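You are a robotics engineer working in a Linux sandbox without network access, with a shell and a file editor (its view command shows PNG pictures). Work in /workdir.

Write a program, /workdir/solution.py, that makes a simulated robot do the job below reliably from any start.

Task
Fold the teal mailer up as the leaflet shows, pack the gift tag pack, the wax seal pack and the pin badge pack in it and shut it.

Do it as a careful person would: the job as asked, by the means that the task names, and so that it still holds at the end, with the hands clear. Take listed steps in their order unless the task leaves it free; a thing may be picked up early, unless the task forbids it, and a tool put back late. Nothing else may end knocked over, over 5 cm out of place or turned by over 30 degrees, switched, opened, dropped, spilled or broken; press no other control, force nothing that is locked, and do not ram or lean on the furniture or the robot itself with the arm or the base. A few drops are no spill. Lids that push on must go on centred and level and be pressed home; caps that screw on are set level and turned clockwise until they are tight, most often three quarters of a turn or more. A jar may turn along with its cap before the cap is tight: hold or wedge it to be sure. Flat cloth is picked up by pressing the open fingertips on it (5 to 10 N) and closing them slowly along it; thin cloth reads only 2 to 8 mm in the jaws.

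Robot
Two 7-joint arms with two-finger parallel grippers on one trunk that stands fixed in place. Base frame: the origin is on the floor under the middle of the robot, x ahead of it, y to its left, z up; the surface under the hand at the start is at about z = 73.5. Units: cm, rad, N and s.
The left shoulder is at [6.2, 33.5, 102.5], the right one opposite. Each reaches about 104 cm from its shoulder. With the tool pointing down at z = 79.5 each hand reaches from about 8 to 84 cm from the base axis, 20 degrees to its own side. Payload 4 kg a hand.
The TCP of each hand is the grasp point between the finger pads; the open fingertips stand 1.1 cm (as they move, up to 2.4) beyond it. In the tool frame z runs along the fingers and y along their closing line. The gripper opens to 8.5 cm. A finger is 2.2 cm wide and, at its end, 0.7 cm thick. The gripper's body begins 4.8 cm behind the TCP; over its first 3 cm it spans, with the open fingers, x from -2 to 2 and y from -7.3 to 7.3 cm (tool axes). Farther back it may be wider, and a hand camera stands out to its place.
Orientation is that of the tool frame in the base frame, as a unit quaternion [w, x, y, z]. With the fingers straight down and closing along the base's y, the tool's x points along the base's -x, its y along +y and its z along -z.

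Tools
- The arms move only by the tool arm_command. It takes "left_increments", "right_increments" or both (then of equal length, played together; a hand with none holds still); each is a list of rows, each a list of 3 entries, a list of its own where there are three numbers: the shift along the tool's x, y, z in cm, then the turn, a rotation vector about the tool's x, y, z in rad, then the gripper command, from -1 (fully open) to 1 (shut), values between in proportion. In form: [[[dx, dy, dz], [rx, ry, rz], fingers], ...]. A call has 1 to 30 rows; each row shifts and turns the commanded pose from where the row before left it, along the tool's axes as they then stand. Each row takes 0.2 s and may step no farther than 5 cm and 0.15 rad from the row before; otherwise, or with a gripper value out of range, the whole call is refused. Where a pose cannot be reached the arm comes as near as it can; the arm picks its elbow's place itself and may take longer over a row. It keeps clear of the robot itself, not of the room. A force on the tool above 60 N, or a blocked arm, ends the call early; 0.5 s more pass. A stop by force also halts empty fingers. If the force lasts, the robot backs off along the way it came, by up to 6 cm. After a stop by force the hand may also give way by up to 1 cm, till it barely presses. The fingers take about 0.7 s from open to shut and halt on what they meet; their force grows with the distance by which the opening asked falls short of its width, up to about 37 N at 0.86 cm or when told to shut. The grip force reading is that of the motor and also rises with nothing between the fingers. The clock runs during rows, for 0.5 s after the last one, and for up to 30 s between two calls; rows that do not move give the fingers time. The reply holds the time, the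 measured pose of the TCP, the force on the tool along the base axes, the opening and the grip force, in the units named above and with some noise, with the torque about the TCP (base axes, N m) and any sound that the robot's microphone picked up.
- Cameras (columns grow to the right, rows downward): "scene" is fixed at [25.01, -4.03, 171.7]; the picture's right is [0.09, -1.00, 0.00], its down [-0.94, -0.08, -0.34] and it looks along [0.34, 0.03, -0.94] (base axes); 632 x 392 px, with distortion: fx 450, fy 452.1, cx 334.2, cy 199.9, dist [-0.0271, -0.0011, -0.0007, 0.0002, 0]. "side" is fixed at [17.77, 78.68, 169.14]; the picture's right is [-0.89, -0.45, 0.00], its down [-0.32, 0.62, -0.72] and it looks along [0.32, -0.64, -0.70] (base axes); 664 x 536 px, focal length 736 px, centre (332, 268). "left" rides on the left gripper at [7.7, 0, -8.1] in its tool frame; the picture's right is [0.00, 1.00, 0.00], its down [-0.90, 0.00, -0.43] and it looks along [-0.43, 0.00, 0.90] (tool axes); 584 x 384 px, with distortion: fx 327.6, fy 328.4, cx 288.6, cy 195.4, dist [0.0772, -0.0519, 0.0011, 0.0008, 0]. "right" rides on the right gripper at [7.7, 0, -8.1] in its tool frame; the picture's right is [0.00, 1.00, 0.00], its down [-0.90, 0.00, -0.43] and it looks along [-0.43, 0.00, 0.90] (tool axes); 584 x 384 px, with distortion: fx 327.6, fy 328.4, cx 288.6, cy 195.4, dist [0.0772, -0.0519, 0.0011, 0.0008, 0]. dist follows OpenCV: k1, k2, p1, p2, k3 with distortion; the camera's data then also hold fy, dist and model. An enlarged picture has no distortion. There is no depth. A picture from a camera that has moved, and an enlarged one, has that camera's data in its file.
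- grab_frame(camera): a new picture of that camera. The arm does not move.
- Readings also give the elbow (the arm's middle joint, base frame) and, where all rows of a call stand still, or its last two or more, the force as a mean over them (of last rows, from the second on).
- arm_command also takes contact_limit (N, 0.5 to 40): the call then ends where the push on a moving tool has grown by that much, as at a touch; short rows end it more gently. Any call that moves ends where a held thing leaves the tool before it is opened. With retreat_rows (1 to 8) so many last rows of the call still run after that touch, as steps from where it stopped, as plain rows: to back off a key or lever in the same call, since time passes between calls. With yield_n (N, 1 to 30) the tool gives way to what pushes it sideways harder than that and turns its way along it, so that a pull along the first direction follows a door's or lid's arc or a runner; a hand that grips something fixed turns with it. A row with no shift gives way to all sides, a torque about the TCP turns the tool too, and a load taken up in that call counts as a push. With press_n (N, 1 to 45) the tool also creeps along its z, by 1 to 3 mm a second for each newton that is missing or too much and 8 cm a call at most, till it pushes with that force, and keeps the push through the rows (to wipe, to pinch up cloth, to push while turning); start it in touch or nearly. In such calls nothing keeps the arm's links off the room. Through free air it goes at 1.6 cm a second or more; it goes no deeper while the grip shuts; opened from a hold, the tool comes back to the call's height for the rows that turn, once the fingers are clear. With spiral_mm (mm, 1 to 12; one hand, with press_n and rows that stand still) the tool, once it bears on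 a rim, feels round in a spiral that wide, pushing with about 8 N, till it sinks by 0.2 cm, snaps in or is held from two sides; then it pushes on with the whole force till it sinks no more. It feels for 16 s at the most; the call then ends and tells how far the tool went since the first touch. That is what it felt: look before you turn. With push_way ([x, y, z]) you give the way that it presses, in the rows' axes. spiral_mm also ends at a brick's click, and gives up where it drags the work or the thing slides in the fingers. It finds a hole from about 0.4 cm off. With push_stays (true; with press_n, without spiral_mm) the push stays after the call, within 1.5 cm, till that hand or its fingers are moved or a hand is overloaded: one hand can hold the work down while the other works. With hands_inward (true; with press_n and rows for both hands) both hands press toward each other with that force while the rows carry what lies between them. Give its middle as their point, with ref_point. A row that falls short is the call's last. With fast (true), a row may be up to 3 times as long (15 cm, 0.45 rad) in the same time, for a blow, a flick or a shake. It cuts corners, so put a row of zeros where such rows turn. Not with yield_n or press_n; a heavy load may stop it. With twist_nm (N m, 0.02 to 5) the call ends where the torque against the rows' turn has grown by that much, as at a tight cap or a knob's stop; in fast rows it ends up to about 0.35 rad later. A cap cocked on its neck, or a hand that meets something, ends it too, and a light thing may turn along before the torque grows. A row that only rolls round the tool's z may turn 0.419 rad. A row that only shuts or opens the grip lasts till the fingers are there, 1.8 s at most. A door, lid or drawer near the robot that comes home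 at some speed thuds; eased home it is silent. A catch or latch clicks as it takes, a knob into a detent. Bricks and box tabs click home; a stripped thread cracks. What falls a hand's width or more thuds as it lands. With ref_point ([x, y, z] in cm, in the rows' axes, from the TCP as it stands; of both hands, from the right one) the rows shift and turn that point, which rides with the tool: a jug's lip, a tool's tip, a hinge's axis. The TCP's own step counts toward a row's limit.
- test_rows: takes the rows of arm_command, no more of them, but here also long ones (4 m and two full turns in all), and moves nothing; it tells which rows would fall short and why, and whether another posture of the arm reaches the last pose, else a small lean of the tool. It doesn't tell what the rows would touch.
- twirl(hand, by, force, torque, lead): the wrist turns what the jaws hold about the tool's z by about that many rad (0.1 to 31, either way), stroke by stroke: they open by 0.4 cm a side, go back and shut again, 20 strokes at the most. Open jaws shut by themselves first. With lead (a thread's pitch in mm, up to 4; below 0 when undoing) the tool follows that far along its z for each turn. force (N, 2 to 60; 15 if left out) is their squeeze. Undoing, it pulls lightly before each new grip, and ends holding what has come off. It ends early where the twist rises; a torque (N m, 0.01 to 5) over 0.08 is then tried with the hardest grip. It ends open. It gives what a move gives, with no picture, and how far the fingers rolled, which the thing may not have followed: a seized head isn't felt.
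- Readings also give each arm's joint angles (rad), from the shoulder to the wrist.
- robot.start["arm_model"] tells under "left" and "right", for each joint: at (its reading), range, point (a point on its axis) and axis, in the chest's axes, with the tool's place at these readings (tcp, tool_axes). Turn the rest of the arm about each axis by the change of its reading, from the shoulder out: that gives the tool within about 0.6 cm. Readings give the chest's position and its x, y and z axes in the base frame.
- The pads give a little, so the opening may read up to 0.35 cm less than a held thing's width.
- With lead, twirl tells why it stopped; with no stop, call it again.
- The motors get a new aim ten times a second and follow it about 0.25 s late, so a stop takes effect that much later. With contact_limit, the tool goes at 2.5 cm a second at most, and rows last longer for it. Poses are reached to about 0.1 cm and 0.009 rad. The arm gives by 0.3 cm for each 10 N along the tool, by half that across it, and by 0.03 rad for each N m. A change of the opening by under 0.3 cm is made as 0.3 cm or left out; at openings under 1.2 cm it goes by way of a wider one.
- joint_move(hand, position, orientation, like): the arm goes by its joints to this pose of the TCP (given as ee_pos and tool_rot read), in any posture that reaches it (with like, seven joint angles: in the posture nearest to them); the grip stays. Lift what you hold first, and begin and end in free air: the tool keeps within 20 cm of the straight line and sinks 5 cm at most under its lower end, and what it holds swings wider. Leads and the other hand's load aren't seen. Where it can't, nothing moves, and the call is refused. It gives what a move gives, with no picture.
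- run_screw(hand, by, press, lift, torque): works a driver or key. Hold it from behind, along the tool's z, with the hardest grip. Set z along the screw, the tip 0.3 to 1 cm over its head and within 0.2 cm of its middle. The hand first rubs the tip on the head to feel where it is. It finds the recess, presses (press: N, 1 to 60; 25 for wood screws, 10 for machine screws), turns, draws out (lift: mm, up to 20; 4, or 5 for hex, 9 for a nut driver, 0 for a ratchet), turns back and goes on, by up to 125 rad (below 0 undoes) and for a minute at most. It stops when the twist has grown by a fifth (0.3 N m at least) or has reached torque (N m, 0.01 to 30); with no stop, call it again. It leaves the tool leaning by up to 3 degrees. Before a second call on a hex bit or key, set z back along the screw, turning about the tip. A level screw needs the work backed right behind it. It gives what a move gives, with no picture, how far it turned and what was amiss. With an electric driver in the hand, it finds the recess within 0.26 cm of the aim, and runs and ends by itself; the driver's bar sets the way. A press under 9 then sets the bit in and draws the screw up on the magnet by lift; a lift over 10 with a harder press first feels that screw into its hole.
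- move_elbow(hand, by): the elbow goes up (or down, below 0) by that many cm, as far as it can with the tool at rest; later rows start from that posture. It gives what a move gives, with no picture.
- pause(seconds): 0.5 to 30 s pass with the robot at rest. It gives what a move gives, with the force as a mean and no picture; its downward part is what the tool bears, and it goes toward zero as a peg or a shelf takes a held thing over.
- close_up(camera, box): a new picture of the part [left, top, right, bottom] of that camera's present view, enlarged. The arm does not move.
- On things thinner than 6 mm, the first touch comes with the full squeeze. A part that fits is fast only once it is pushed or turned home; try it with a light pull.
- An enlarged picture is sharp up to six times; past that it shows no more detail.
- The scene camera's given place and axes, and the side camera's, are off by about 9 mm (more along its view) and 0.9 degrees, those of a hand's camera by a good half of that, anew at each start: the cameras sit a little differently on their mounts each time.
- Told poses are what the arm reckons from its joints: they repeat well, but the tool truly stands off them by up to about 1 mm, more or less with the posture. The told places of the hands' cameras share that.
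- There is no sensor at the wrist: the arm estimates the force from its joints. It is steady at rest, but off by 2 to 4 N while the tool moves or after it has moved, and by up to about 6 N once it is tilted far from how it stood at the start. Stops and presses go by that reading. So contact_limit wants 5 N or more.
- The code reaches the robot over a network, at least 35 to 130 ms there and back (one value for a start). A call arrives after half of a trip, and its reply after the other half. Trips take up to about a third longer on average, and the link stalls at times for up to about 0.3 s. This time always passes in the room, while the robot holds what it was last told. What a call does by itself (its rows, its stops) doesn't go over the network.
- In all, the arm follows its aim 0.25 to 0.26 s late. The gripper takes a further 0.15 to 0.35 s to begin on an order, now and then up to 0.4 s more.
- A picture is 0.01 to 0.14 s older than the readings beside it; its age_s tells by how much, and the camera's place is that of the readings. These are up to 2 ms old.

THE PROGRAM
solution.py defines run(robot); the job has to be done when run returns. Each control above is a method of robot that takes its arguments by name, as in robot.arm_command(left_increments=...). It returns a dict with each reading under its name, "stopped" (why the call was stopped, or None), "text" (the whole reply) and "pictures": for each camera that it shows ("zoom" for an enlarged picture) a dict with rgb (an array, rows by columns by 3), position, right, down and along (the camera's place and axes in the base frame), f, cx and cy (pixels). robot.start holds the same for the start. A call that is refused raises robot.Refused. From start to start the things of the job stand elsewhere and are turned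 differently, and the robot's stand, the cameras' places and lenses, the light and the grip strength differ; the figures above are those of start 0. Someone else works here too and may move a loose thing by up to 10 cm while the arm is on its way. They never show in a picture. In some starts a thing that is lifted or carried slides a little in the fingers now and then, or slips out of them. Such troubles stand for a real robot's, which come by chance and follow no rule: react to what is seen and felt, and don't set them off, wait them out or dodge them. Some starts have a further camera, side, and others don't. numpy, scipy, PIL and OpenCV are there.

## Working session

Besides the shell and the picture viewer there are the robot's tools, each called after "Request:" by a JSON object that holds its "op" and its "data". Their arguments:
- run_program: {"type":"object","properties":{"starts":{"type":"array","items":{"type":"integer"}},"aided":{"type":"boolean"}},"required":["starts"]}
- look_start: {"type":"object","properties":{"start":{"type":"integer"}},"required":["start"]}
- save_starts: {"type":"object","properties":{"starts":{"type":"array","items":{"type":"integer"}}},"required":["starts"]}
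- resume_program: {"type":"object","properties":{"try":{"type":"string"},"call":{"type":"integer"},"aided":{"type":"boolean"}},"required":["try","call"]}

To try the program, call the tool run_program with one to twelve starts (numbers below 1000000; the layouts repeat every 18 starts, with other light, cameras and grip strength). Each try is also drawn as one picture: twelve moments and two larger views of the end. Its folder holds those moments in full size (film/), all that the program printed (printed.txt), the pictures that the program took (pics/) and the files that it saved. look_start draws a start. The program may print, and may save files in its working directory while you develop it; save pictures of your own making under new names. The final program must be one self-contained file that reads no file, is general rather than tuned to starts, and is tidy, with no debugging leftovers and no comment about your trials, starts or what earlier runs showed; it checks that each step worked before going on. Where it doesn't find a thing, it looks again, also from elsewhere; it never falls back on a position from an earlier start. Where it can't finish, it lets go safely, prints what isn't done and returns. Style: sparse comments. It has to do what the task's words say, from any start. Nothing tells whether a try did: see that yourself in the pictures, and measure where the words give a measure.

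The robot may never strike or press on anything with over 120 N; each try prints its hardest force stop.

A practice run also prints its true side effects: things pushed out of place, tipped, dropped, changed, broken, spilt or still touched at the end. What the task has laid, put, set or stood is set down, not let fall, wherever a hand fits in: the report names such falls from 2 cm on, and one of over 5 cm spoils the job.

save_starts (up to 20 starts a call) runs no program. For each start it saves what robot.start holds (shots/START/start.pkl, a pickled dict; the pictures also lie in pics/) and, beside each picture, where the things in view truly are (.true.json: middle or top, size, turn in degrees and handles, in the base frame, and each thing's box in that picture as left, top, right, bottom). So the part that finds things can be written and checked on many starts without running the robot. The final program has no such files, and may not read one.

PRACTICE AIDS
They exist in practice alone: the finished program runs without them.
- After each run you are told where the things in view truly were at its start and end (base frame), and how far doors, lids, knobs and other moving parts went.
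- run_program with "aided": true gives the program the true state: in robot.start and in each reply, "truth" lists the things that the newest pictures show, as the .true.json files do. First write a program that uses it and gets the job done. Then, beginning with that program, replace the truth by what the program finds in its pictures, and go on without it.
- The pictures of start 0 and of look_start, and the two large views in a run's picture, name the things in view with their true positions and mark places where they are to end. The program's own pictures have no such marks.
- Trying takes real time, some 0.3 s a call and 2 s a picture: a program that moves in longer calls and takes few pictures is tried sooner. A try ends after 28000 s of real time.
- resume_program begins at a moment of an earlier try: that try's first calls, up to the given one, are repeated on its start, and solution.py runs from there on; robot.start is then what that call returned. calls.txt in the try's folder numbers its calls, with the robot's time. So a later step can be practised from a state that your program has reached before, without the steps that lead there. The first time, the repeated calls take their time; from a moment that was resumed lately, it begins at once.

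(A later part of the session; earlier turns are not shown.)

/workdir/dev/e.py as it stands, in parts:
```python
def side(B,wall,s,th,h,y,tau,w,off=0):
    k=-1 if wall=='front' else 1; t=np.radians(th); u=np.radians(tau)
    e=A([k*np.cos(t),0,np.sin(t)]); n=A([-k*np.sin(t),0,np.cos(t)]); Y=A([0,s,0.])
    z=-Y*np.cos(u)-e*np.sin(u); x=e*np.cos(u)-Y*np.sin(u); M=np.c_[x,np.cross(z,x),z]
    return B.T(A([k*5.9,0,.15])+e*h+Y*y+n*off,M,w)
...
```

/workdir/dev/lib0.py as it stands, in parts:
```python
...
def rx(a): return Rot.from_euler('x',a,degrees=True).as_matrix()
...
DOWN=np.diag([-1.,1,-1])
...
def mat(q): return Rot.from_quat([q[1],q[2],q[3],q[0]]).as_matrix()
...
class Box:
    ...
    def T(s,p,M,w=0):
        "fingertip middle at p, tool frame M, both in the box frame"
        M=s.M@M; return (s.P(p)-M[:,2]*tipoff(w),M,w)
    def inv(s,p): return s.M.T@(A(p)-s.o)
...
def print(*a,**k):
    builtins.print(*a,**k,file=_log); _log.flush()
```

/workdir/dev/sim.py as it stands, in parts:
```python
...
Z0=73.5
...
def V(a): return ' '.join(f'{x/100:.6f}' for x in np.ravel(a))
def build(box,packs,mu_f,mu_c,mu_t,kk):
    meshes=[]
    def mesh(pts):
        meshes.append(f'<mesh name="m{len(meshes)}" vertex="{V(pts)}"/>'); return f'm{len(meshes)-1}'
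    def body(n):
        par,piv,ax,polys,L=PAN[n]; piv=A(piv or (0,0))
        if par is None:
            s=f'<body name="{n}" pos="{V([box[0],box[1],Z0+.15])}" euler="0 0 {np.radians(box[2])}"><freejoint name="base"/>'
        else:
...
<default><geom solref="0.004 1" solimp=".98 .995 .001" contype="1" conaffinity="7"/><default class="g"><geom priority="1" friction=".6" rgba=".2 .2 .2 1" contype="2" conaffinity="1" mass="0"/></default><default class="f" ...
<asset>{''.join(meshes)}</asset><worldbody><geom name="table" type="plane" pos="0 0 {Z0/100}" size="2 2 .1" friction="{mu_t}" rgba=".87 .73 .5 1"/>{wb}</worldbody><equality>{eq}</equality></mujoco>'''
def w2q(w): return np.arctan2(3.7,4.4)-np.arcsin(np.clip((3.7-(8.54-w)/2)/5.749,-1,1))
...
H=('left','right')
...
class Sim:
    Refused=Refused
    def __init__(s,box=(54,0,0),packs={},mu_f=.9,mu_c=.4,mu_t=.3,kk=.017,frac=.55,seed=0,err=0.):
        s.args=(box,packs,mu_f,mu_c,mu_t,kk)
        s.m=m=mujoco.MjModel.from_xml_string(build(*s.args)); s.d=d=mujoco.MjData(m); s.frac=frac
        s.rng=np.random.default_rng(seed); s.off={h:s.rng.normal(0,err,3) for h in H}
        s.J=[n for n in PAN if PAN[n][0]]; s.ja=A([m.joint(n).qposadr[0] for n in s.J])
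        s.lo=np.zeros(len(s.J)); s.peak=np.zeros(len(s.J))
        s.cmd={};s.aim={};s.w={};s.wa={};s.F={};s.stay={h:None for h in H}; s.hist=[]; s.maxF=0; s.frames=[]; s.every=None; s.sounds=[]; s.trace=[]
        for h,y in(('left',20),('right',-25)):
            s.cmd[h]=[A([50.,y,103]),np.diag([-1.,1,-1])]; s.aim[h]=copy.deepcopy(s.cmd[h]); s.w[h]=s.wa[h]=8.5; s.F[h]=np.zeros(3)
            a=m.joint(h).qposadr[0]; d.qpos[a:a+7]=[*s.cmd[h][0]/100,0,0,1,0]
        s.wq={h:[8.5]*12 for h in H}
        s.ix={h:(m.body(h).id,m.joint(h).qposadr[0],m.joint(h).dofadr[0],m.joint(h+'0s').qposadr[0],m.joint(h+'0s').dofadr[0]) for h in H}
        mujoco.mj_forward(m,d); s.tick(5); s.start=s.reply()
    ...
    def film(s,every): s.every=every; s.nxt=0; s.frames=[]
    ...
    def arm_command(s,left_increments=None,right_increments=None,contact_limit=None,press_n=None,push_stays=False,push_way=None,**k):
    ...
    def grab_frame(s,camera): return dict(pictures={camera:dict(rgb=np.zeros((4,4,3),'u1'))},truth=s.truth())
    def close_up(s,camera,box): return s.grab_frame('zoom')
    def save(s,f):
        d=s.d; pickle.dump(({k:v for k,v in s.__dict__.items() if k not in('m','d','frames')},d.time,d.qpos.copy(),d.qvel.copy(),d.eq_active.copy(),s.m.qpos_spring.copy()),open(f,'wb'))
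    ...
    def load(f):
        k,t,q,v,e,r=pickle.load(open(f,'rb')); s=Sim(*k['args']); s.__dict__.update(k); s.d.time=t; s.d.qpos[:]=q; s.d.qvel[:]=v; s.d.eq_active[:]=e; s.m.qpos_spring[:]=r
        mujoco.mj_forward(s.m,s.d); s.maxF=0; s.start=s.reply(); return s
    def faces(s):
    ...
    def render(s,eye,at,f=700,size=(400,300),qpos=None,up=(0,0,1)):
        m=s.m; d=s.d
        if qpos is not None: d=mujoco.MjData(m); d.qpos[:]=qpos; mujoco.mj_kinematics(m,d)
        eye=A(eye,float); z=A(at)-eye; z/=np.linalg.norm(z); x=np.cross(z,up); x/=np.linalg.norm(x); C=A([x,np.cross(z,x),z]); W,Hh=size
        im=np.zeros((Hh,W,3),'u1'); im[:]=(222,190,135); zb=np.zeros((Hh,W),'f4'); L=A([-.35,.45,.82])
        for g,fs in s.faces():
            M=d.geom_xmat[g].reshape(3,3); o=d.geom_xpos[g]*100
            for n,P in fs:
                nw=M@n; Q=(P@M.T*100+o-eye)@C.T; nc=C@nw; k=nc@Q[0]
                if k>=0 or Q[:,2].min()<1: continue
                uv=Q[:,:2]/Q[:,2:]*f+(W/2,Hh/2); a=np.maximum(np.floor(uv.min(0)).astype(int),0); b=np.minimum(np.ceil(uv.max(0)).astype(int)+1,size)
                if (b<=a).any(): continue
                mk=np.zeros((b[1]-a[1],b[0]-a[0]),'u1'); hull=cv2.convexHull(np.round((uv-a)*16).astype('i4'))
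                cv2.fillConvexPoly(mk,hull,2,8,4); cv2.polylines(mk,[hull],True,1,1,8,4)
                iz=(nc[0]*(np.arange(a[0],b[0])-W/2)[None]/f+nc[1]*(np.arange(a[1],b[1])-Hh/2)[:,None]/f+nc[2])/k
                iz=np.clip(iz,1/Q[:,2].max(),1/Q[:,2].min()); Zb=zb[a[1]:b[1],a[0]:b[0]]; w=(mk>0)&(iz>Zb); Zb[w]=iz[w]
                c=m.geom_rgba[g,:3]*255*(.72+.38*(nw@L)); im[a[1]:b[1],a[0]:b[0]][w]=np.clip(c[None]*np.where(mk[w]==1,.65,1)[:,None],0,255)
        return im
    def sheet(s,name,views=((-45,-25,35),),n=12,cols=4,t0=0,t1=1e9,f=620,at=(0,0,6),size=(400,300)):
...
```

View /workdir/runs/015_start9/film.png

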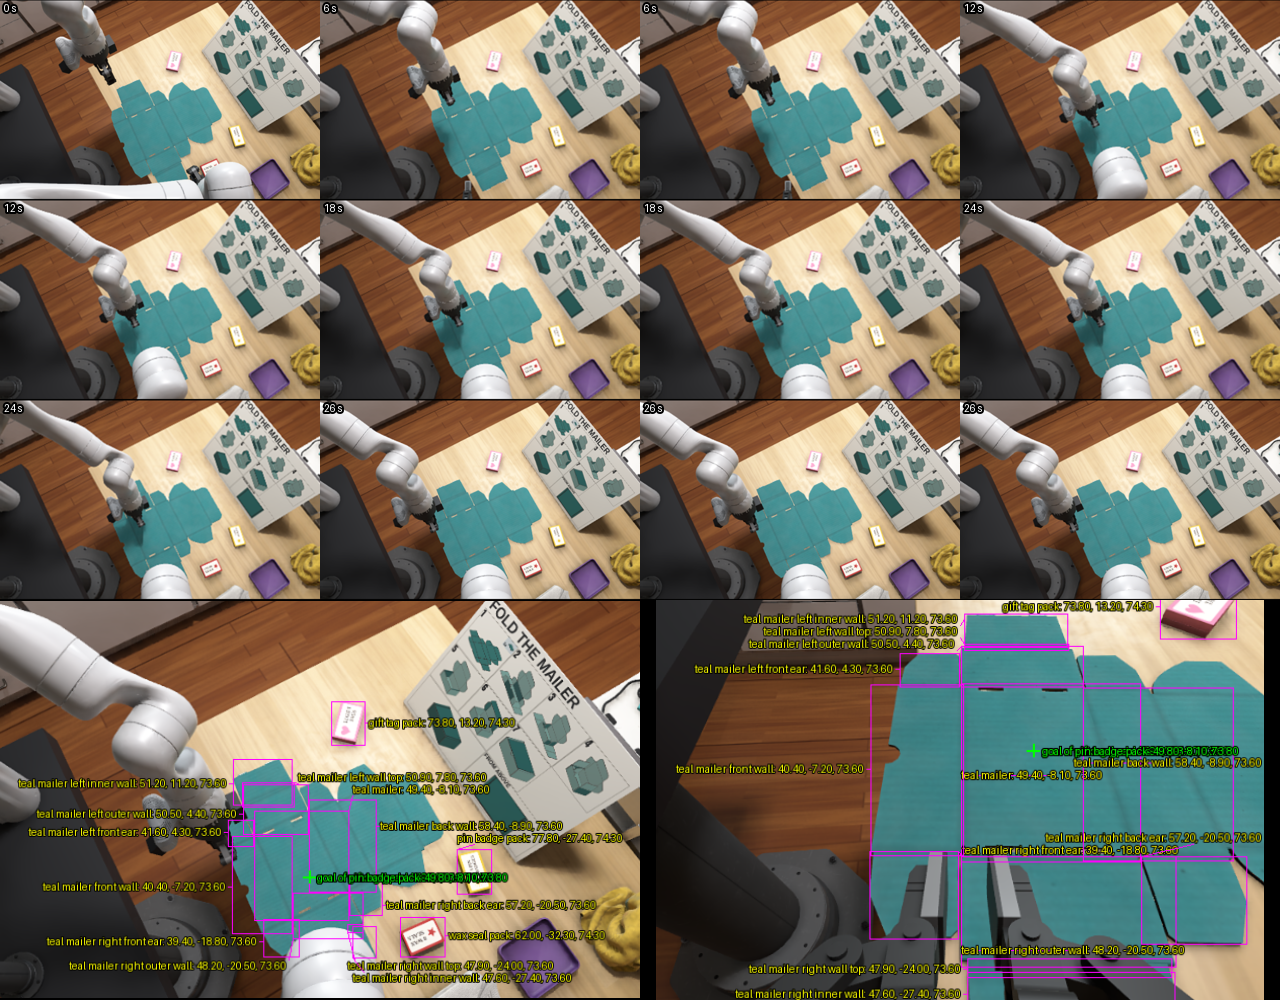

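```bash
cd /workdir; cat > dev/arm.py <<'E'
import numpy as np,pickle
from scipy.spatial.transform import Rotation as Rot
A=np.array
_S=pickle.load(open('/workdir/shots/0/start.pkl','rb')); CH=A([0,0,102.5])
def rod(a,t):
    K=A([[0,-a[2],a[1]],[a[2],0,-a[0]],[-a[1],a[0],0]]); return np.eye(3)+np.sin(t)*K+(1-np.cos(t))*K@K
class Arm:
    def __init__(s,h):
        m=_S['arm_model'][h]; s.h=h; s.at=A(m['at']); s.rg=A(m['range']); s.P=A(m['point'])+CH; s.ax=A(m['axis']); s.ax/=np.linalg.norm(s.ax,axis=1)[:,None]
        s.tcp=A(m['tcp'])+CH; s.M=Rot.from_matrix(A(m['tool_axes']).T).as_matrix(); s.q=s.at.copy()
    def fk(s,q):
        R=np.eye(3); t=np.zeros(3); P=[];X=[]
        for i in range(7):
            P.append(R@s.P[i]+t); X.append(R@s.ax[i]); r=rod(s.ax[i],q[i]-s.at[i]); t=t+R@(s.P[i]-r@s.P[i]); R=R@r
        return R@s.tcp+t,R@s.M,A(P),A(X)
    def ik(s,p,M,q=None,n=30,null=1.):
        q=(s.q if q is None else q).copy(); mid=s.rg.mean(1); hw=(s.rg[:,1]-s.rg[:,0])/2
        for it in range(n):
            c,R,P,X=s.fk(q); e=np.r_[(p-c)/20,Rot.from_matrix(M@R.T).as_rotvec()]
            J=np.vstack([np.cross(X,c-P).T/20,X.T]); Ji=J.T@np.linalg.inv(J@J.T+1e-3*np.eye(6))
            u=(q-mid)/hw; g=-np.sign(u)*np.maximum(abs(u)-.75,0)*2
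            ge=np.cross(X,P[3]-P)[:,2]*(np.arange(7)<3)/150
            N=np.eye(7)-np.linalg.pinv(J)@J
            dq=Ji@e+(N@(g+ge)*.3*null if it<n-3 else 0); q=np.clip(q+dq*min(1,.3/abs(dq).max()),s.rg[:,0],s.rg[:,1])
        c,R,P,X=s.fk(q); return q,np.linalg.norm(p-c),np.degrees(np.linalg.norm(Rot.from_matrix(M@R.T).as_rotvec())),P
    def to(s,p,M,step=4):
        c,R,_,_=s.fk(s.q); rv=Rot.from_matrix(R.T@M).as_rotvec(); k=int(max(np.linalg.norm(p-c)/step,np.linalg.norm(rv)/.15))+1; worst=0
        for j in range(1,k+1):
            s.q,e,a,P=s.ik(c+(p-c)*j/k,R@Rot.from_rotvec(rv*j/k).as_matrix(),n=8); worst=max(worst,e)
        return e,a,worst,P
if __name__=='__main__':
    np.set_printoptions(precision=2,suppress=True)
    exec(open('/workdir/dev/lib0.py').read().split('import builtins')[0]); exec(open('/workdir/dev/e.py').read())
    a=Arm('left'); print(a.fk(A([-0.119, 1.023, -0.695, 1.604, 0.307, 0.541, 2.646]))[0],a.to(A([55.07,5.7,75.96]),mat([0.001, 0.009, 0.976, -0.216]))[:3],a.q)
    a=Arm('right'); print(a.to(A([54.63, -9.99, 79.08]),DOWN)[:3],a.q,'real [0.045, 0.962, -0.737, 1.473, 0.716, 0.993, 2.15]')
    for bx,by in((43,0),(48,-8),(54.5,0),(54.5,-8),(54.5,5)):
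        B=Box(bx,by,0); a=Arm('left'); p,M,_=side(B,'back',1,80,6.3,6,30,0); a.to(p+[0,5,15],DOWN); a.to(p+[0,5,15],rx(-60)@DOWN); a.to(p+[0,5,15],M)
        for th in(80,40,130):
            e,an,w,P=a.to(*side(B,'back',1,th,6.3,6,30,0)[:2]); print(bx,by,th,f'{e:.1f} {an:.1f} {w:.1f}',a.q,'el',P[3].round(),'wr',P[5].round())
E
python dev/arm.py
```

```text
[55.03  5.73 75.92] (np.float64(2.8008371526891747e-11), np.float64(2.0472517416966738e-10), np.float64(2.8008371526891747e-11)) [-0.15  1.05 -0.77  1.6   0.44  0.56  2.54]
(np.float64(1.843407683507244e-11), np.float64(1.2074561036180286e-10), np.float64(2.8136915687080685e-11)) [ 0.08  0.94 -0.67  1.48  0.66  0.96  2.21] real [0.045, 0.962, -0.737, 1.473, 0.716, 0.993, 2.15]
43 0 80 0.0 0.0 0.0 [-0.39  1.1  -0.55  1.75 -0.84  0.78  2.27] el [ 40.  48. 122.] wr [53. 35. 96.]
43 0 40 0.0 0.0 0.0 [-0.13  1.34 -0.21  1.14 -0.85  1.48  1.52] el [ 46.  39. 112.] wr [66. 35. 88.]
43 0 130 0.0 0.0 0.0 [-0.84  1.64 -1.07  2.31  0.1  -0.32  2.53] el [ 33.  65. 100.] wr [34. 35. 91.]
48 -8 80 0.0 0.0 0.0 [-0.19  1.14 -0.54  1.55 -0.88  0.78  2.14] el [ 43.  41. 120.] wr [58. 27. 96.]
48 -8 40 0.0 0.0 0.0 [ 0.01  1.44 -0.22  0.83 -0.91  1.51  1.33] el [ 48.  33. 108.] wr [71. 27. 88.]
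48 -8 130 0.3 20.8 0.3 [ 0.85  1.36  0.93  2.2  -2.37  1.98  3.05] el [ 34.   2. 111.] wr [39. 27. 91.]
54.5 0 80 0.0 0.0 0.0 [-0.27  1.2  -0.48  1.29 -0.72  1.02  2.01] el [ 44.  44. 118.] wr [64. 35. 96.]
54.5 0 40 0.0 0.0 0.0 [-0.04  1.73 -0.29  0.11 -0.83  1.87  1.03] el [48. 35. 96.] wr [78. 35. 88.]
54.5 0 130 0.0 0.0 0.0 [-0.76  1.59 -1.15  1.96 -0.23 -0.02  2.75] el [ 36.  63. 102.] wr [46. 35. 91.]
54.5 -8 80 0.0 0.0 0.0 [-0.14  1.21 -0.48  1.28 -0.79  0.93  1.98] el [ 45.  39. 118.] wr [64. 27. 96.]
54.5 -8 40 1.5 2.7 1.5 [ 0.08  1.77 -0.27  0.03 -0.9   1.82  0.92] el [47. 30. 94.] wr [78. 27. 87.]
54.5 -8 130 0.0 0.0 0.0 [-0.57  1.63 -1.2   1.94 -0.19 -0.2   2.66] el [ 41.  57. 101.] wr [46. 27. 91.]
54.5 5 80 0.0 0.0 0.0 [-0.35  1.21 -0.47  1.28 -0.67  1.09  2.02] el [ 43.  47. 118.] wr [64. 40. 96.]
54.5 5 40 2.3 4.7 2.3 [-0.09  1.79 -0.32  0.03 -0.81  1.99  0.99] el [47. 37. 94.] wr [77. 39. 86.]
54.5 5 130 0.0 0.0 0.0 [-0.86  1.55 -1.11  1.94 -0.26  0.11  2.8 ] el [ 33.  66. 104.] wr [46. 40. 91.]
```

```bash
cd /workdir; python - <<'E'
s=open('dev/sim.py').read()
s=s.replace("def build(box,packs,mu_f,mu_c,mu_t,kk):","def build(box,packs,mu_f,mu_c,mu_t,kk,edge):")
s=s.replace('<geom name="table" type="plane" pos="0 0 {Z0/100}" size="2 2 .1"','<geom name="table" type="box" pos="{edge/100+.5} 0 {Z0/100-.015}" size=".5 .8 .015"')
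s=s.replace("seed=0,err=0.):","edge=30.,frac=.55,seed=0,err=0.):").replace("kk=.017,frac=.55,edge","kk=.017,edge").replace("s.args=(box,packs,mu_f,mu_c,mu_t,kk)","s.args=(box,packs,mu_f,mu_c,mu_t,kk,edge)")
s=s.replace("        for g,fs in s.faces():\n","        e=s.args[6]; a,b=[((A([e,y,Z0])-eye)@C.T) for y in(-30,30)]\n        if min(a[2],b[2])>1: cv2.line(im,*[tuple(np.round(v[:2]/v[2]*f+(W/2,Hh/2)).astype(int).tolist()) for v in(a,b)],(90,60,30))\n        for g,fs in s.faces():\n")
s=s.replace("    def save(s,f):",'''    def arms(s,t0=0):
        from arm import Arm
        ar=s.__dict__.setdefault('_ar',{h:Arm(h) for h in H}); worst={h:[0,0,9,0,0] for h in H}; dmin=(99,0)
        for t,P in s.trace:
            L={}
            for h in H:
                e,a,w,J=ar[h].to(*P[h][:2]); q=ar[h].q; W=worst[h]; L[h]=J[3],J[5],P[h][0]-P[h][1][:,2]*8
                if t<t0: continue
                if e+a/5>W[0]: W[0:2]=e+a/5,t
                W[2]=min(W[2],q[5]); W[3]=max(W[3],abs(q[6])); W[4]=max(W[4],q[3])
            f=np.linspace(0,1,8)[:,None]; X={h:np.vstack([L[h][i]+f*(L[h][i+1]-L[h][i]) for i in(0,1)]) for h in H}
            if t>=t0: dmin=min(dmin,(np.linalg.norm(X['left'][:,None]-X['right'],axis=2).min(),t))
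        s.trace=[]
        return ' '.join(f'{h[0]}: short {w[0]:.1f}@{w[1]:.1f} q6min {w[2]:.2f} q7max {w[3]:.2f} q4max {w[4]:.2f};' for h,w in worst.items())+f' arm gap {dmin[0]:.1f}@{dmin[1]:.1f}'
    def save(s,f):''')
open('dev/sim.py','w').write(s)
E
cat > dev/core.py <<'E'
import numpy as np
import cv2
from scipy.spatial.transform import Rotation

A = np.array
LEFT, RIGHT = 1, -1
HAND = {LEFT: 'left', RIGHT: 'right'}
EX, EY, EZ = np.eye(3)


def sin(deg):
    return np.sin(np.radians(deg))


def cos(deg):
    return np.cos(np.radians(deg))


def unit(v):
    return A(v, float) / np.linalg.norm(v)


def turn(axis, deg):
    return Rotation.from_rotvec(np.radians(deg) * A(axis, float)).as_matrix()


def rotvec(M):
    return Rotation.from_matrix(M).as_rotvec()


def aim(back, camera):
    """Tool frame with the wrist toward `back` and the hand camera toward `camera`."""
    z = -unit(back)
    x = unit(camera - z * (z @ camera))
    return np.c_[x, np.cross(z, x), z]


def lean(side=0, forward=0, camera=-EX):
    """Tool pointing down, its wrist leaning to +y by `side` and to -x by `forward` degrees."""
    return aim([-sin(forward), sin(side) * cos(forward), cos(side) * cos(forward)], A(camera, float))


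def tip_length(width):
    """How far the fingertips stand beyond the TCP."""
    return np.sqrt(5.75 ** 2 - (width / 2 - 0.55) ** 2) - 3.3


class Frame:
    """A place and heading on the table; hand poses are given in it by the fingertips' middle."""

    def __init__(self, origin, yaw=0.0):
        self.o, self.yaw, self.M = A(origin, float), yaw, turn(EZ, yaw)

    def point(self, p):
        return self.o + A(p, float) @ self.M.T

    def local(self, p):
        return (A(p, float) - self.o) @ self.M

    def __call__(self, tip, M, width=0.0):
        M = self.M @ M
        return self.point(tip) - M[:, 2] * tip_length(width), M, width


class Trouble(Exception):
    pass


class Hands:
    """Moves both hands through lists of (position, frame, opening)."""

    def __init__(self, robot):
        self.robot, self.last = robot, robot.start
        self.cmd = {s: self.pose(s) + (8.5 if self.width(s) > 8 else self.width(s),) for s in HAND}

    def pose(self, s):
        w, x, y, z = self.last[HAND[s] + '_tool_rot']
        return A(self.last[HAND[s] + '_ee_pos'], float), Rotation.from_quat([x, y, z, w]).as_matrix()

    def width(self, s):
        return self.last[HAND[s] + '_width']

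    def force(self, s):
        return A(self.last[HAND[s] + '_force'], float)

    def tip(self, s):
        p, M = self.pose(s)
        return p + M[:, 2] * tip_length(self.width(s))

    def off(self, s, goal):
        p, M = self.pose(s)
        return np.linalg.norm(p - goal[0]), np.degrees(np.linalg.norm(rotvec(M.T @ goal[1])))

    def steps(self, paths, speed):
        """Cuts the paths into rows; the hands pass their n-th waypoints together."""
        rows, at = {s: [] for s in paths}, {s: self.cmd[s] for s in paths}
        for i in range(max(map(len, paths.values()))):
            to = {s: path[min(i, len(path) - 1)] for s, path in paths.items()}
            spin = {s: rotvec(at[s][1].T @ to[s][1]) for s in paths}
            n = max(max(np.linalg.norm(to[s][0] - at[s][0]) / speed, np.linalg.norm(spin[s]) / 0.14,
                        abs(to[s][2] - at[s][2]) / 2.2) for s in paths)
            n = max(1, int(np.ceil(n - 1e-3)))
            for s in paths:
                (p, M, w), (q, _, v) = at[s], to[s]
                rows[s] += [(p + (q - p) * f, M @ Rotation.from_rotvec(spin[s] * f).as_matrix(), w + (v - w) * f)
                            for f in np.arange(1, n + 1) / n]
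            at = to
        return rows

    def go(self, paths, speed=3.0, **options):
        """Runs the paths. Returns None, or why they weren't followed to the end."""
        rows = self.steps(paths, speed)
        for a in range(0, len(next(iter(rows.values()))), 30):
            call = {}
            for s in rows:
                call[HAND[s] + '_increments'] = out = []
                for q, N, w in rows[s][a:a + 30]:
                    p, M, _ = self.cmd[s]
                    out.append([(M.T @ (q - p)).tolist(), rotvec(M.T @ N).tolist(),
                                float(np.clip(1 - w / 4.25, -1, 1))])
                    self.cmd[s] = q, N, w
            self.last = self.robot.arm_command(**call, **options)
            why = self.last['stopped']
            if not why and 'press_n' not in options:
                for s in rows:
                    far, askew = self.off(s, self.cmd[s])
                    load = np.linalg.norm(self.force(s))
                    if far > 0.4 + 0.04 * load or askew > 2 + 0.15 * load:
                        why = f'the {HAND[s]} arm fell short'
            if why or 'press_n' in options:
                for s in rows:
                    self.cmd[s] = self.pose(s) + (self.cmd[s][2],)
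            if why:
                return why

    def here(self, s, shift=(0, 0, 0), width=None):
        p, M, w = self.cmd[s]
        return p + shift, M, w if width is None else width
E
cat > dev/dbg.py <<'E'
import builtins, pickle
np.set_printoptions(precision=2, suppress=True, linewidth=200)
REAL = 'SIM' not in globals()
if REAL:
    _log = open('log.txt', 'w')
    def print(*a, **k):
        builtins.print(*a, **k, file=_log); _log.flush()
class Tap:
    def __init__(s, r):
        s.r = r; s.start = r.start; s.Refused = r.Refused; s.th = {}; s.n = 0; s.take(r.start); s.all = open('calls_full.txt', 'w')
    def take(s, r):
        s.now = {t['name'].replace('teal mailer ', ''): t for t in r.get('truth', [])}; s.th.update(s.now)
    def __getattr__(s, k):
        def f(**a):
            r = getattr(s.r, k)(**a); s.take(r); s.n += 1
            if REAL:
                s.all.write(f"#{s.n} {k} {r['text']}\n"); s.all.flush()
                extra = [l for l in r['text'].split('\n') if l.strip() and l.split(':')[0] not in r and not l.startswith(('picture', 'truth'))]
                if extra and k not in ('grab_frame', 'close_up', 'test_rows'): print(f'  #{s.n}', ' '.join(extra)[:260])
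            elif r.get('text'): print('  ', r['text'])
            return r
        return f
def short(k): return ''.join(w[0] for w in k.split()) if ' ' in k else k
def show(H, tag, hs=()):
    R = H.robot; m = R.now.get('teal mailer')
    o = f"{tag} #{R.n} t={H.last['t']} " + (f"box {m['centre']} {(m['yaw']+270)%360-180:.0f} t{m['tilt']:.0f} " if m else '')
    o += ' '.join(f"{short(k)}={t['now']:.0f}" for k, t in sorted(R.now.items()) if 'now' in t and abs(t['now']) > 1.5)
    for s in hs:
        e = H.off(s, H.cmd[s]); o += f" |{HAND[s][0]} e{e[0]:.2f},{e[1]:.1f} F{H.force(s).round(0)} w{H.width(s)}"
        if REAL: o += f" q{A(H.last[HAND[s]+'_joint angles'])}"
    print(o)
def truebox(R):
    m = R.th['teal mailer']; return Frame([*m['centre'][:2], 73.5], (m['yaw'] + 270) % 360 - 180)
def snap(R, cam, name=None):
    p = R.grab_frame(camera=cam)['pictures'][cam]
    if name and REAL:
        cv2.imwrite(name + '.png', p['rgb'][..., ::-1]); pickle.dump((p, R.now), open(name + '.pkl', 'wb'))
    return p
E
cat > dev/loc.py <<'E'
import sys,time,os; sys.path.insert(0,'/workdir/dev'); os.chdir('/tmp')
from sim import Sim
SIM=1
def load(*fs):
    for f in fs: exec(compile(open(f'/workdir/dev/{f}.py').read(),f,'exec'),globals())
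load('core','dbg')
E
cat > dev/e.py <<'E'
def wallpt(k, th, h, y, out=0):
    return A([k * (5.9 + h * cos(th) + out * sin(th)), y, 0.15 + h * sin(th) - out * cos(th)])
def press(H, B, s, at, M, n=15):
    H.go({s: [B(A(at) + [0, 0, 3], M), B(A(at) + [0, 0, .5], M)]}, 4)
    H.go({s: [H.here(s)] * 3}, press_n=n, push_stays=True, push_way=(B.M @ M).T.dot(-EZ).tolist())
def lift_base(H, B):
    ML = lean(20, 0, [1, 1, 0]); MR = lean(0, 25)
    H.go({LEFT: [B([10.8, 6, 14], ML)], RIGHT: [B([-14.5, -4, 14], MR)]}, 4.5); show(H, 'air', HAND)
    press(H, B, LEFT, [10.8, 6, 0.3], ML)
    def P(b):
        r = 18 - 0.5 * (b / 90) ** 1.5
        return B(A([5.9 - r * cos(b), -4, r * sin(b)]) + MR @ A([1.1, 0, 2.4]), MR)
    p = B.local(P(0)[0])
    H.go({RIGHT: [B([-14.5, -4, -3], MR), B([-12.0, -4, -3.6], MR), P(0)] + [P(b) for b in range(8, 89, 8)]}); show(H, 'up', HAND)
    H.go({RIGHT: [P(b) for b in range(80, 30, -12)] + [B([-14, -4, 6], MR), B([-14, -8, 18], MR)]}, 4); show(H, 'down', HAND)
def back_wall(H, B):
    MR = lean(-50, 0, EZ)
    H.go({LEFT: [H.here(LEFT, [0, 0, 1.5]), H.here(LEFT, [0, 6, 18])], RIGHT: [B([-4.5, -7.5, 14], MR)]}, 4.5); show(H, 'air', HAND)
    ML = lean(68, 0, EZ)
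    H.go({LEFT: [B([12.5, 20, 14], ML)], RIGHT: [B([-3, -7.5, 3], MR)]}, 4)
    press(H, B, RIGHT, [-4, -7.5, 0.6], MR); show(H, 'pressed', HAND)
    H.go({LEFT: [B([13, 19, 3.2], ML), B([13, 9, 2.6], ML)]}); show(H, 'under', [LEFT])
    W = [B(wallpt(1, th, h, y, o), lean(t, 0, EZ)) for th, h, y, o, t in ((45, 7, 8, 1.5, 68), (57, 6.8, 7.5, 1.4, 68), (70, 6.4, 7.3, 1.3, 68), (85, 6, 7.2, 1.1, 68), (100, 5.6, 7, 1., 66), (112, 5.3, 6.5, 1., 60), (122, 5.1, 6, 1., 52), (130, 5, 5.5, 1., 44))]
    H.go({LEFT: W}); show(H, '130', HAND)
def run(robot):
    R = Tap(robot); H = Hands(R); B = truebox(R)
    lift_base(H, B); back_wall(H, B)
E
cat > dev/t3.py <<'E'
exec(open('/workdir/dev/loc.py').read()); load('e')
s=Sim((49,-4,0),edge=41.5); s.film(.1); run(s); print(s.arms(),s.maxF)
s.sheet('/workdir/v/a.png',n=20,cols=5,t0=5,views=((-25,50,18),),at=(2,0,7),f=520,size=(330,260))
E
python dev/t3.py
```

```text
air #1 t=4.2 box [49.0, -4.0, 73.7] 0 t0  |l e0.03,0.1 F[0. 0. 0.] w0 |r e0.03,0.0 F[0. 0. 0.] w0
up #4 t=11.1 box [54.7, -4.3, 79.6] 0 t84 bw=84 fw=22 |l e0.10,0.4 F[ 5. -1. 16.] w0 |r e0.16,0.1 F[-3. -3.  2.] w0
down #5 t=13.9 box [50.2, -4.4, 76.6] 2 t30 bw=30 fw=8 low=2 |l e0.02,0.1 F[ 0.  0. 16.] w0 |r e0.06,0.0 F[-0. -0. -0.] w0
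air #6 t=18.1 box [50.0, -4.4, 76.3] 2 t27 bw=30 fw=8 lid=-4 |l e0.00,0.0 F[-0.  0.  0.] w0 |r e0.00,0.0 F[-0. -0. -0.] w0
pressed #9 t=24.4 box [49.3, -4.5, 73.7] 2 t0 bw=30 fw=8 lid=-4 |l e0.09,0.0 F[-0.  0.  0.] w0 |r e0.00,0.0 F[-0.  2. 15.] w0
under #10 t=26.6 box [49.4, -4.6, 73.7] 1 t0 bw=35 fw=8 llw=3 lid=-5 |l e0.13,0.0 F[ 0.  1. -0.] w0
130 #11 t=28.8 box [47.6, -7.4, 74.1] -1 t2 bw=109 fw=8 lbe=28 liw=3 llw=-12 low=-9 lwt=4 lid=-12 rbe=-2 rlw=-2 row=2 |l e0.63,1.3 F[ 7. 20.  4.] w0 |r e0.43,0.6 F[ -2. -14.  14.] w0
l: short 35.1@20.8 q6min 0.64 q7max 3.05 q4max 1.77; r: short 0.0@12.6 q6min 0.30 q7max 2.47 q4max 2.38; arm gap 20.3@11.2 26.08071617359727
```

View /workdir/v/a.png

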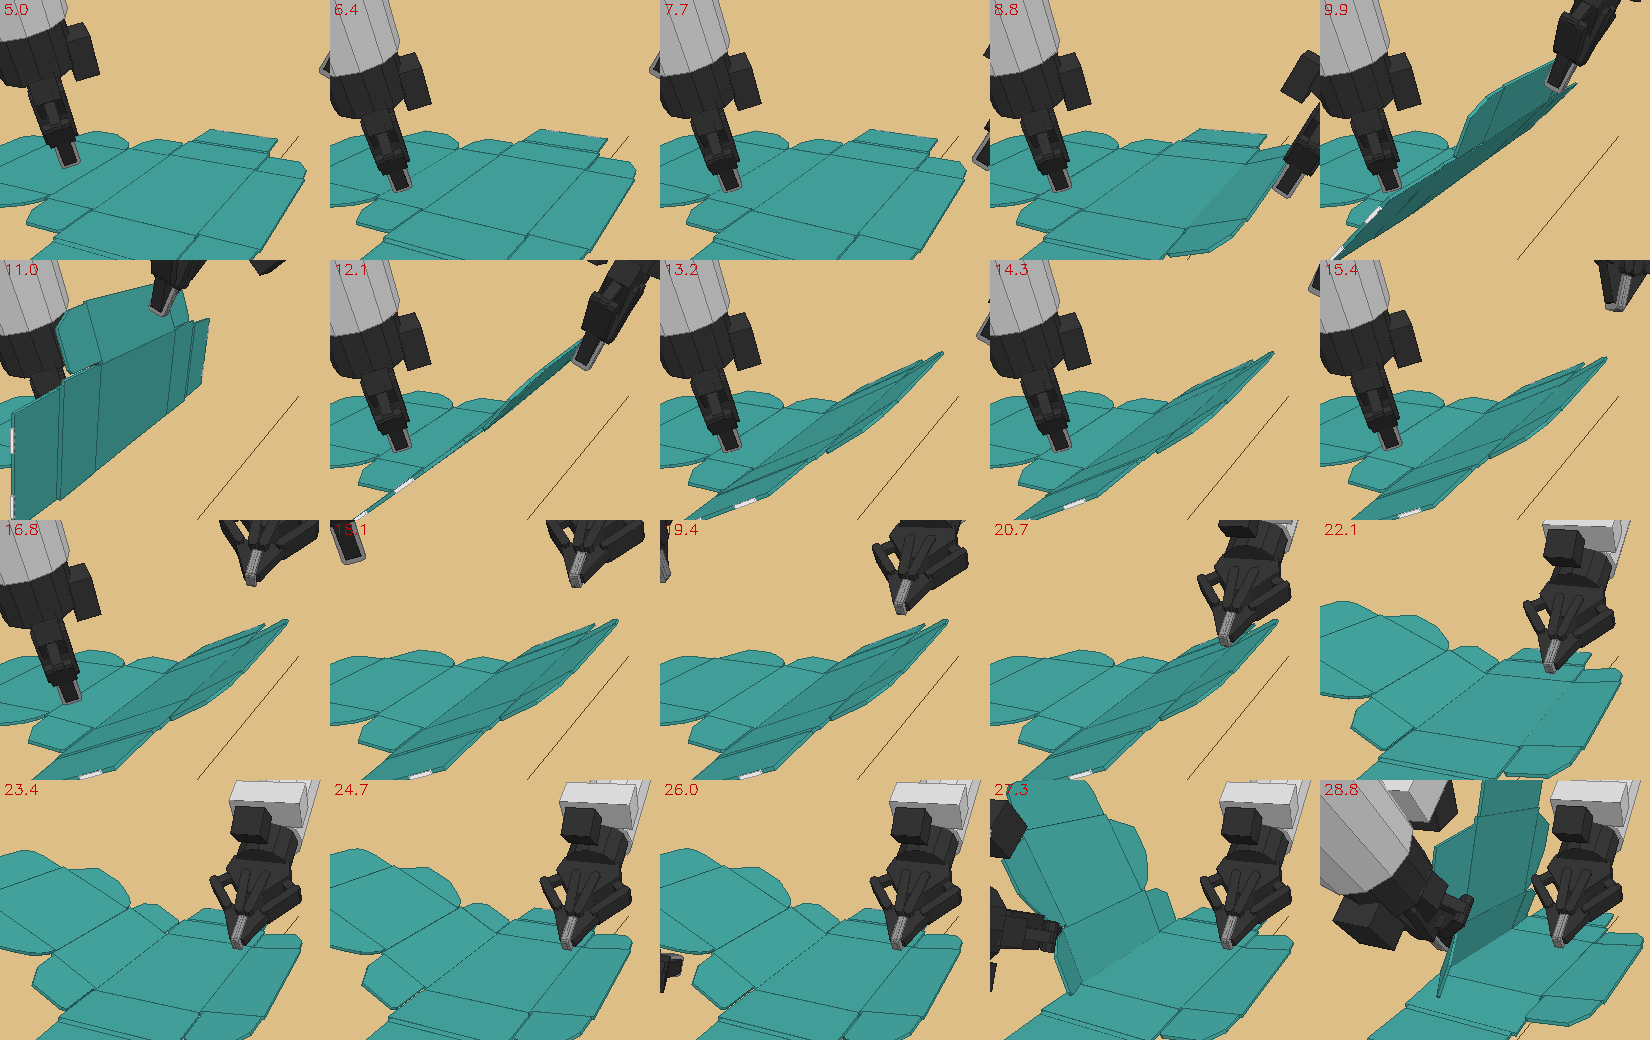

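```bash
cd /workdir; python - <<'E'
s=open('dev/e.py').read()
a=s.index('def back_wall'); b=s.index('def run')
s=s[:a]+'''def back_wall(H, B):
    MR = lean(-60, 0, [1, 0, 1])
    H.go({LEFT: [H.here(LEFT, [0, 0, 1.5]), B([11, 12, 16], lean(30, 0, [1, -.3, 0]))], RIGHT: [B([-8, -8, 18], lean(-20, 0, [-.3, 1, 0]))]}, 4.5); show(H, 'air', HAND)
    ML = lean(66, 0, EZ)
    H.go({LEFT: [B([9, 21, 12], ML, 8.5)], RIGHT: [B([-3.5, -8, 10], MR)]}, 4)
    H.go({RIGHT: [B([-3.7, -8.2, 4], MR)]}, 4)
    press(H, B, RIGHT, [-4.2, -8.2, 0.7], MR); show(H, 'pressed', HAND)
    def P(th, h, y, out): return B(wallpt(1, th, h, y, out) + [-4.25, 0, 0], ML, 8.5)
    H.go({LEFT: [P(30, 8.5, 19, 2), P(30, 8.2, 8, 2)]}); show(H, 'under', [LEFT])
    W = [P(*a) for a in ((42, 7.6, 7.8, 1.4), (55, 6.8, 7.5, 1), (70, 5.8, 7.3, .6), (85, 5, 7.2, .3), (100, 4.9, 7.2, .4), (115, 5, 7.2, .6), (130, 5.1, 7.2, .8), (142, 5.1, 7.2, .9))]
    H.go({LEFT: W}); show(H, '130', HAND)
'''+s[b:]
s=s.replace("ML = lean(20, 0, [1, 1, 0]); MR = lean(0, 25)\n    H.go({LEFT: [B([10.8, 6, 14], ML)]","ML = lean(20, 0, [1, 0, 0]); MR = lean(0, 25)\n    H.go({LEFT: [B([6, 10, 20], lean(10, 0, -EY)), B([10.8, 6, 14], ML)]")
open('dev/e.py','w').write(s)
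E
cat > dev/t3.py <<'E'
exec(open('/workdir/dev/loc.py').read()); load('e')
for x in (42.5,54.5,49):
    s=Sim((x,-4,0),edge=x-7.5); s.film(.1); run(s); print(s.arms(),s.maxF)
s.sheet('/workdir/v/a.png',n=10,cols=5,t0=s.d.time-4,views=((-15,50,18),),at=(4,0,7),f=620,size=(330,260))
E
python dev/t3.py
```

```text
air #1 t=5.4 box [42.5, -4.0, 73.7] 0 t0  |l e0.02,0.1 F[0. 0. 0.] w0 |r e0.01,0.0 F[0. 0. 0.] w0
up #4 t=12.3 box [48.2, -4.3, 79.5] 2 t84 bw=84 fw=21 lfe=-12 |l e0.10,0.2 F[ 6. -1. 15.] w0 |r e0.12,0.1 F[-3. -2.  1.] w0
down #5 t=15.1 box [43.7, -4.5, 76.7] 3 t30 bw=30 fw=8 low=2 |l e0.02,0.1 F[ 0.  0. 14.] w0 |r e0.06,0.0 F[-0. -0. -0.] w0
air #6 t=18.7 box [43.5, -4.5, 76.4] 3 t27 bw=30 fw=8 lid=-4 |l e0.00,0.0 F[-0.  0.  0.] w0 |r e0.00,0.0 F[-0. -0. -0.] w0
pressed #10 t=24.6 box [42.8, -4.5, 73.7] 2 t0 bw=31 fw=7 lid=-4 |l e0.07,0.1 F[-0.  0.  0.] w8.5 |r e0.00,0.0 F[ 0.  1. 14.] w0
under #11 t=26.8 box [43.4, -5.0, 73.7] -2 t0 bw=34 fw=7 llw=3 lid=-4 |l e0.12,0.1 F[ 0.  0. -0.] w8.5
130 #12 t=29.0 box [42.0, -4.2, 73.7] 7 t0 bw=122 fw=7 lid=-12 rlw=-12 |l e0.26,0.7 F[ 4. -1.  7.] w8.51 |r e0.10,0.2 F[-4. -0. 15.] w0
l: short 0.0@27.8 q6min 0.11 q7max 2.62 q4max 2.11; r: short 0.0@9.4 q6min 0.41 q7max 2.42 q4max 2.46; arm gap 20.4@12.4 19.751136961611405
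air #1 t=5.4 box [54.5, -4.0, 73.7] 0 t0  |l e0.02,0.1 F[0. 0. 0.] w0 |r e0.01,0.0 F[0. 0. 0.] w0
up #4 t=12.3 box [60.2, -4.3, 79.5] 2 t84 bw=84 fw=21 lfe=-12 |l e0.10,0.2 F[ 6. -1. 15.] w0 |r e0.12,0.1 F[-3. -3.  1.] w0
down #5 t=15.1 box [55.7, -4.5, 76.7] 3 t30 bw=30 fw=7 low=2 |l e0.02,0.1 F[ 0.  0. 15.] w0 |r e0.06,0.0 F[-0. -0. -0.] w0
air #6 t=18.7 box [55.5, -4.5, 76.4] 3 t27 bw=30 fw=7 lid=-4 |l e0.00,0.0 F[-0.  0.  0.] w0 |r e0.00,0.0 F[-0. -0. -0.] w0
pressed #10 t=24.6 box [54.8, -4.5, 73.7] 3 t0 bw=31 fw=7 lid=-4 |l e0.07,0.1 F[-0.  0.  0.] w8.5 |r e0.00,0.0 F[ 0.  1. 14.] w0
under #11 t=26.8 box [55.5, -5.0, 73.7] -2 t0 bw=34 fw=7 llw=2 lid=-4 |l e0.13,0.1 F[-0.  0. -0.] w8.5
130 #12 t=29.0 box [54.1, -4.2, 73.7] 7 t0 bw=123 fw=7 lid=-12 rlw=-12 |l e0.34,1.0 F[ 6. -0. 12.] w8.52 |r e0.10,0.2 F[-4. -0. 15.] w0
l: short 0.0@29.0 q6min 0.78 q7max 2.74 q4max 1.73; r: short 0.0@10.2 q6min 0.21 q7max 2.38 q4max 2.29; arm gap 20.4@12.4 19.569397405506482
air #1 t=5.4 box [49.0, -4.0, 73.7] 0 t0  |l e0.02,0.1 F[0. 0. 0.] w0 |r e0.01,0.0 F[0. 0. 0.] w0
up #4 t=12.3 box [54.7, -4.3, 79.5] 2 t84 bw=84 fw=22 lfe=-12 |l e0.10,0.2 F[ 6. -1. 15.] w0 |r e0.13,0.1 F[-3. -2.  2.] w0
down #5 t=15.1 box [50.2, -4.5, 76.6] 3 t30 bw=30 fw=8 low=2 |l e0.02,0.1 F[ 0.  0. 14.] w0 |r e0.06,0.0 F[-0. -0. -0.] w0
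air #6 t=18.7 box [50.0, -4.5, 76.4] 3 t27 bw=30 fw=8 lid=-4 |l e0.00,0.0 F[-0.  0.  0.] w0 |r e0.00,0.0 F[-0. -0. -0.] w0
pressed #10 t=24.6 box [49.3, -4.5, 73.7] 3 t0 bw=31 fw=8 lid=-4 |l e0.07,0.1 F[-0.  0.  0.] w8.5 |r e0.00,0.0 F[ 0.  1. 14.] w0
under #11 t=26.8 box [50.0, -5.0, 73.7] -2 t0 bw=34 fw=7 llw=3 lid=-4 |l e0.12,0.1 F[-0.  1. -0.] w8.5
130 #12 t=29.0 box [48.5, -4.2, 73.7] 7 t0 bw=122 fw=7 lid=-12 rlw=-12 |l e0.28,0.8 F[ 5. -0.  9.] w8.52 |r e0.10,0.1 F[-4. -0. 15.] w0
l: short 0.0@28.6 q6min 0.37 q7max 2.68 q4max 1.91; r: short 0.0@13.8 q6min 0.29 q7max 2.38 q4max 2.38; arm gap 20.4@12.4 19.63319728651115
```

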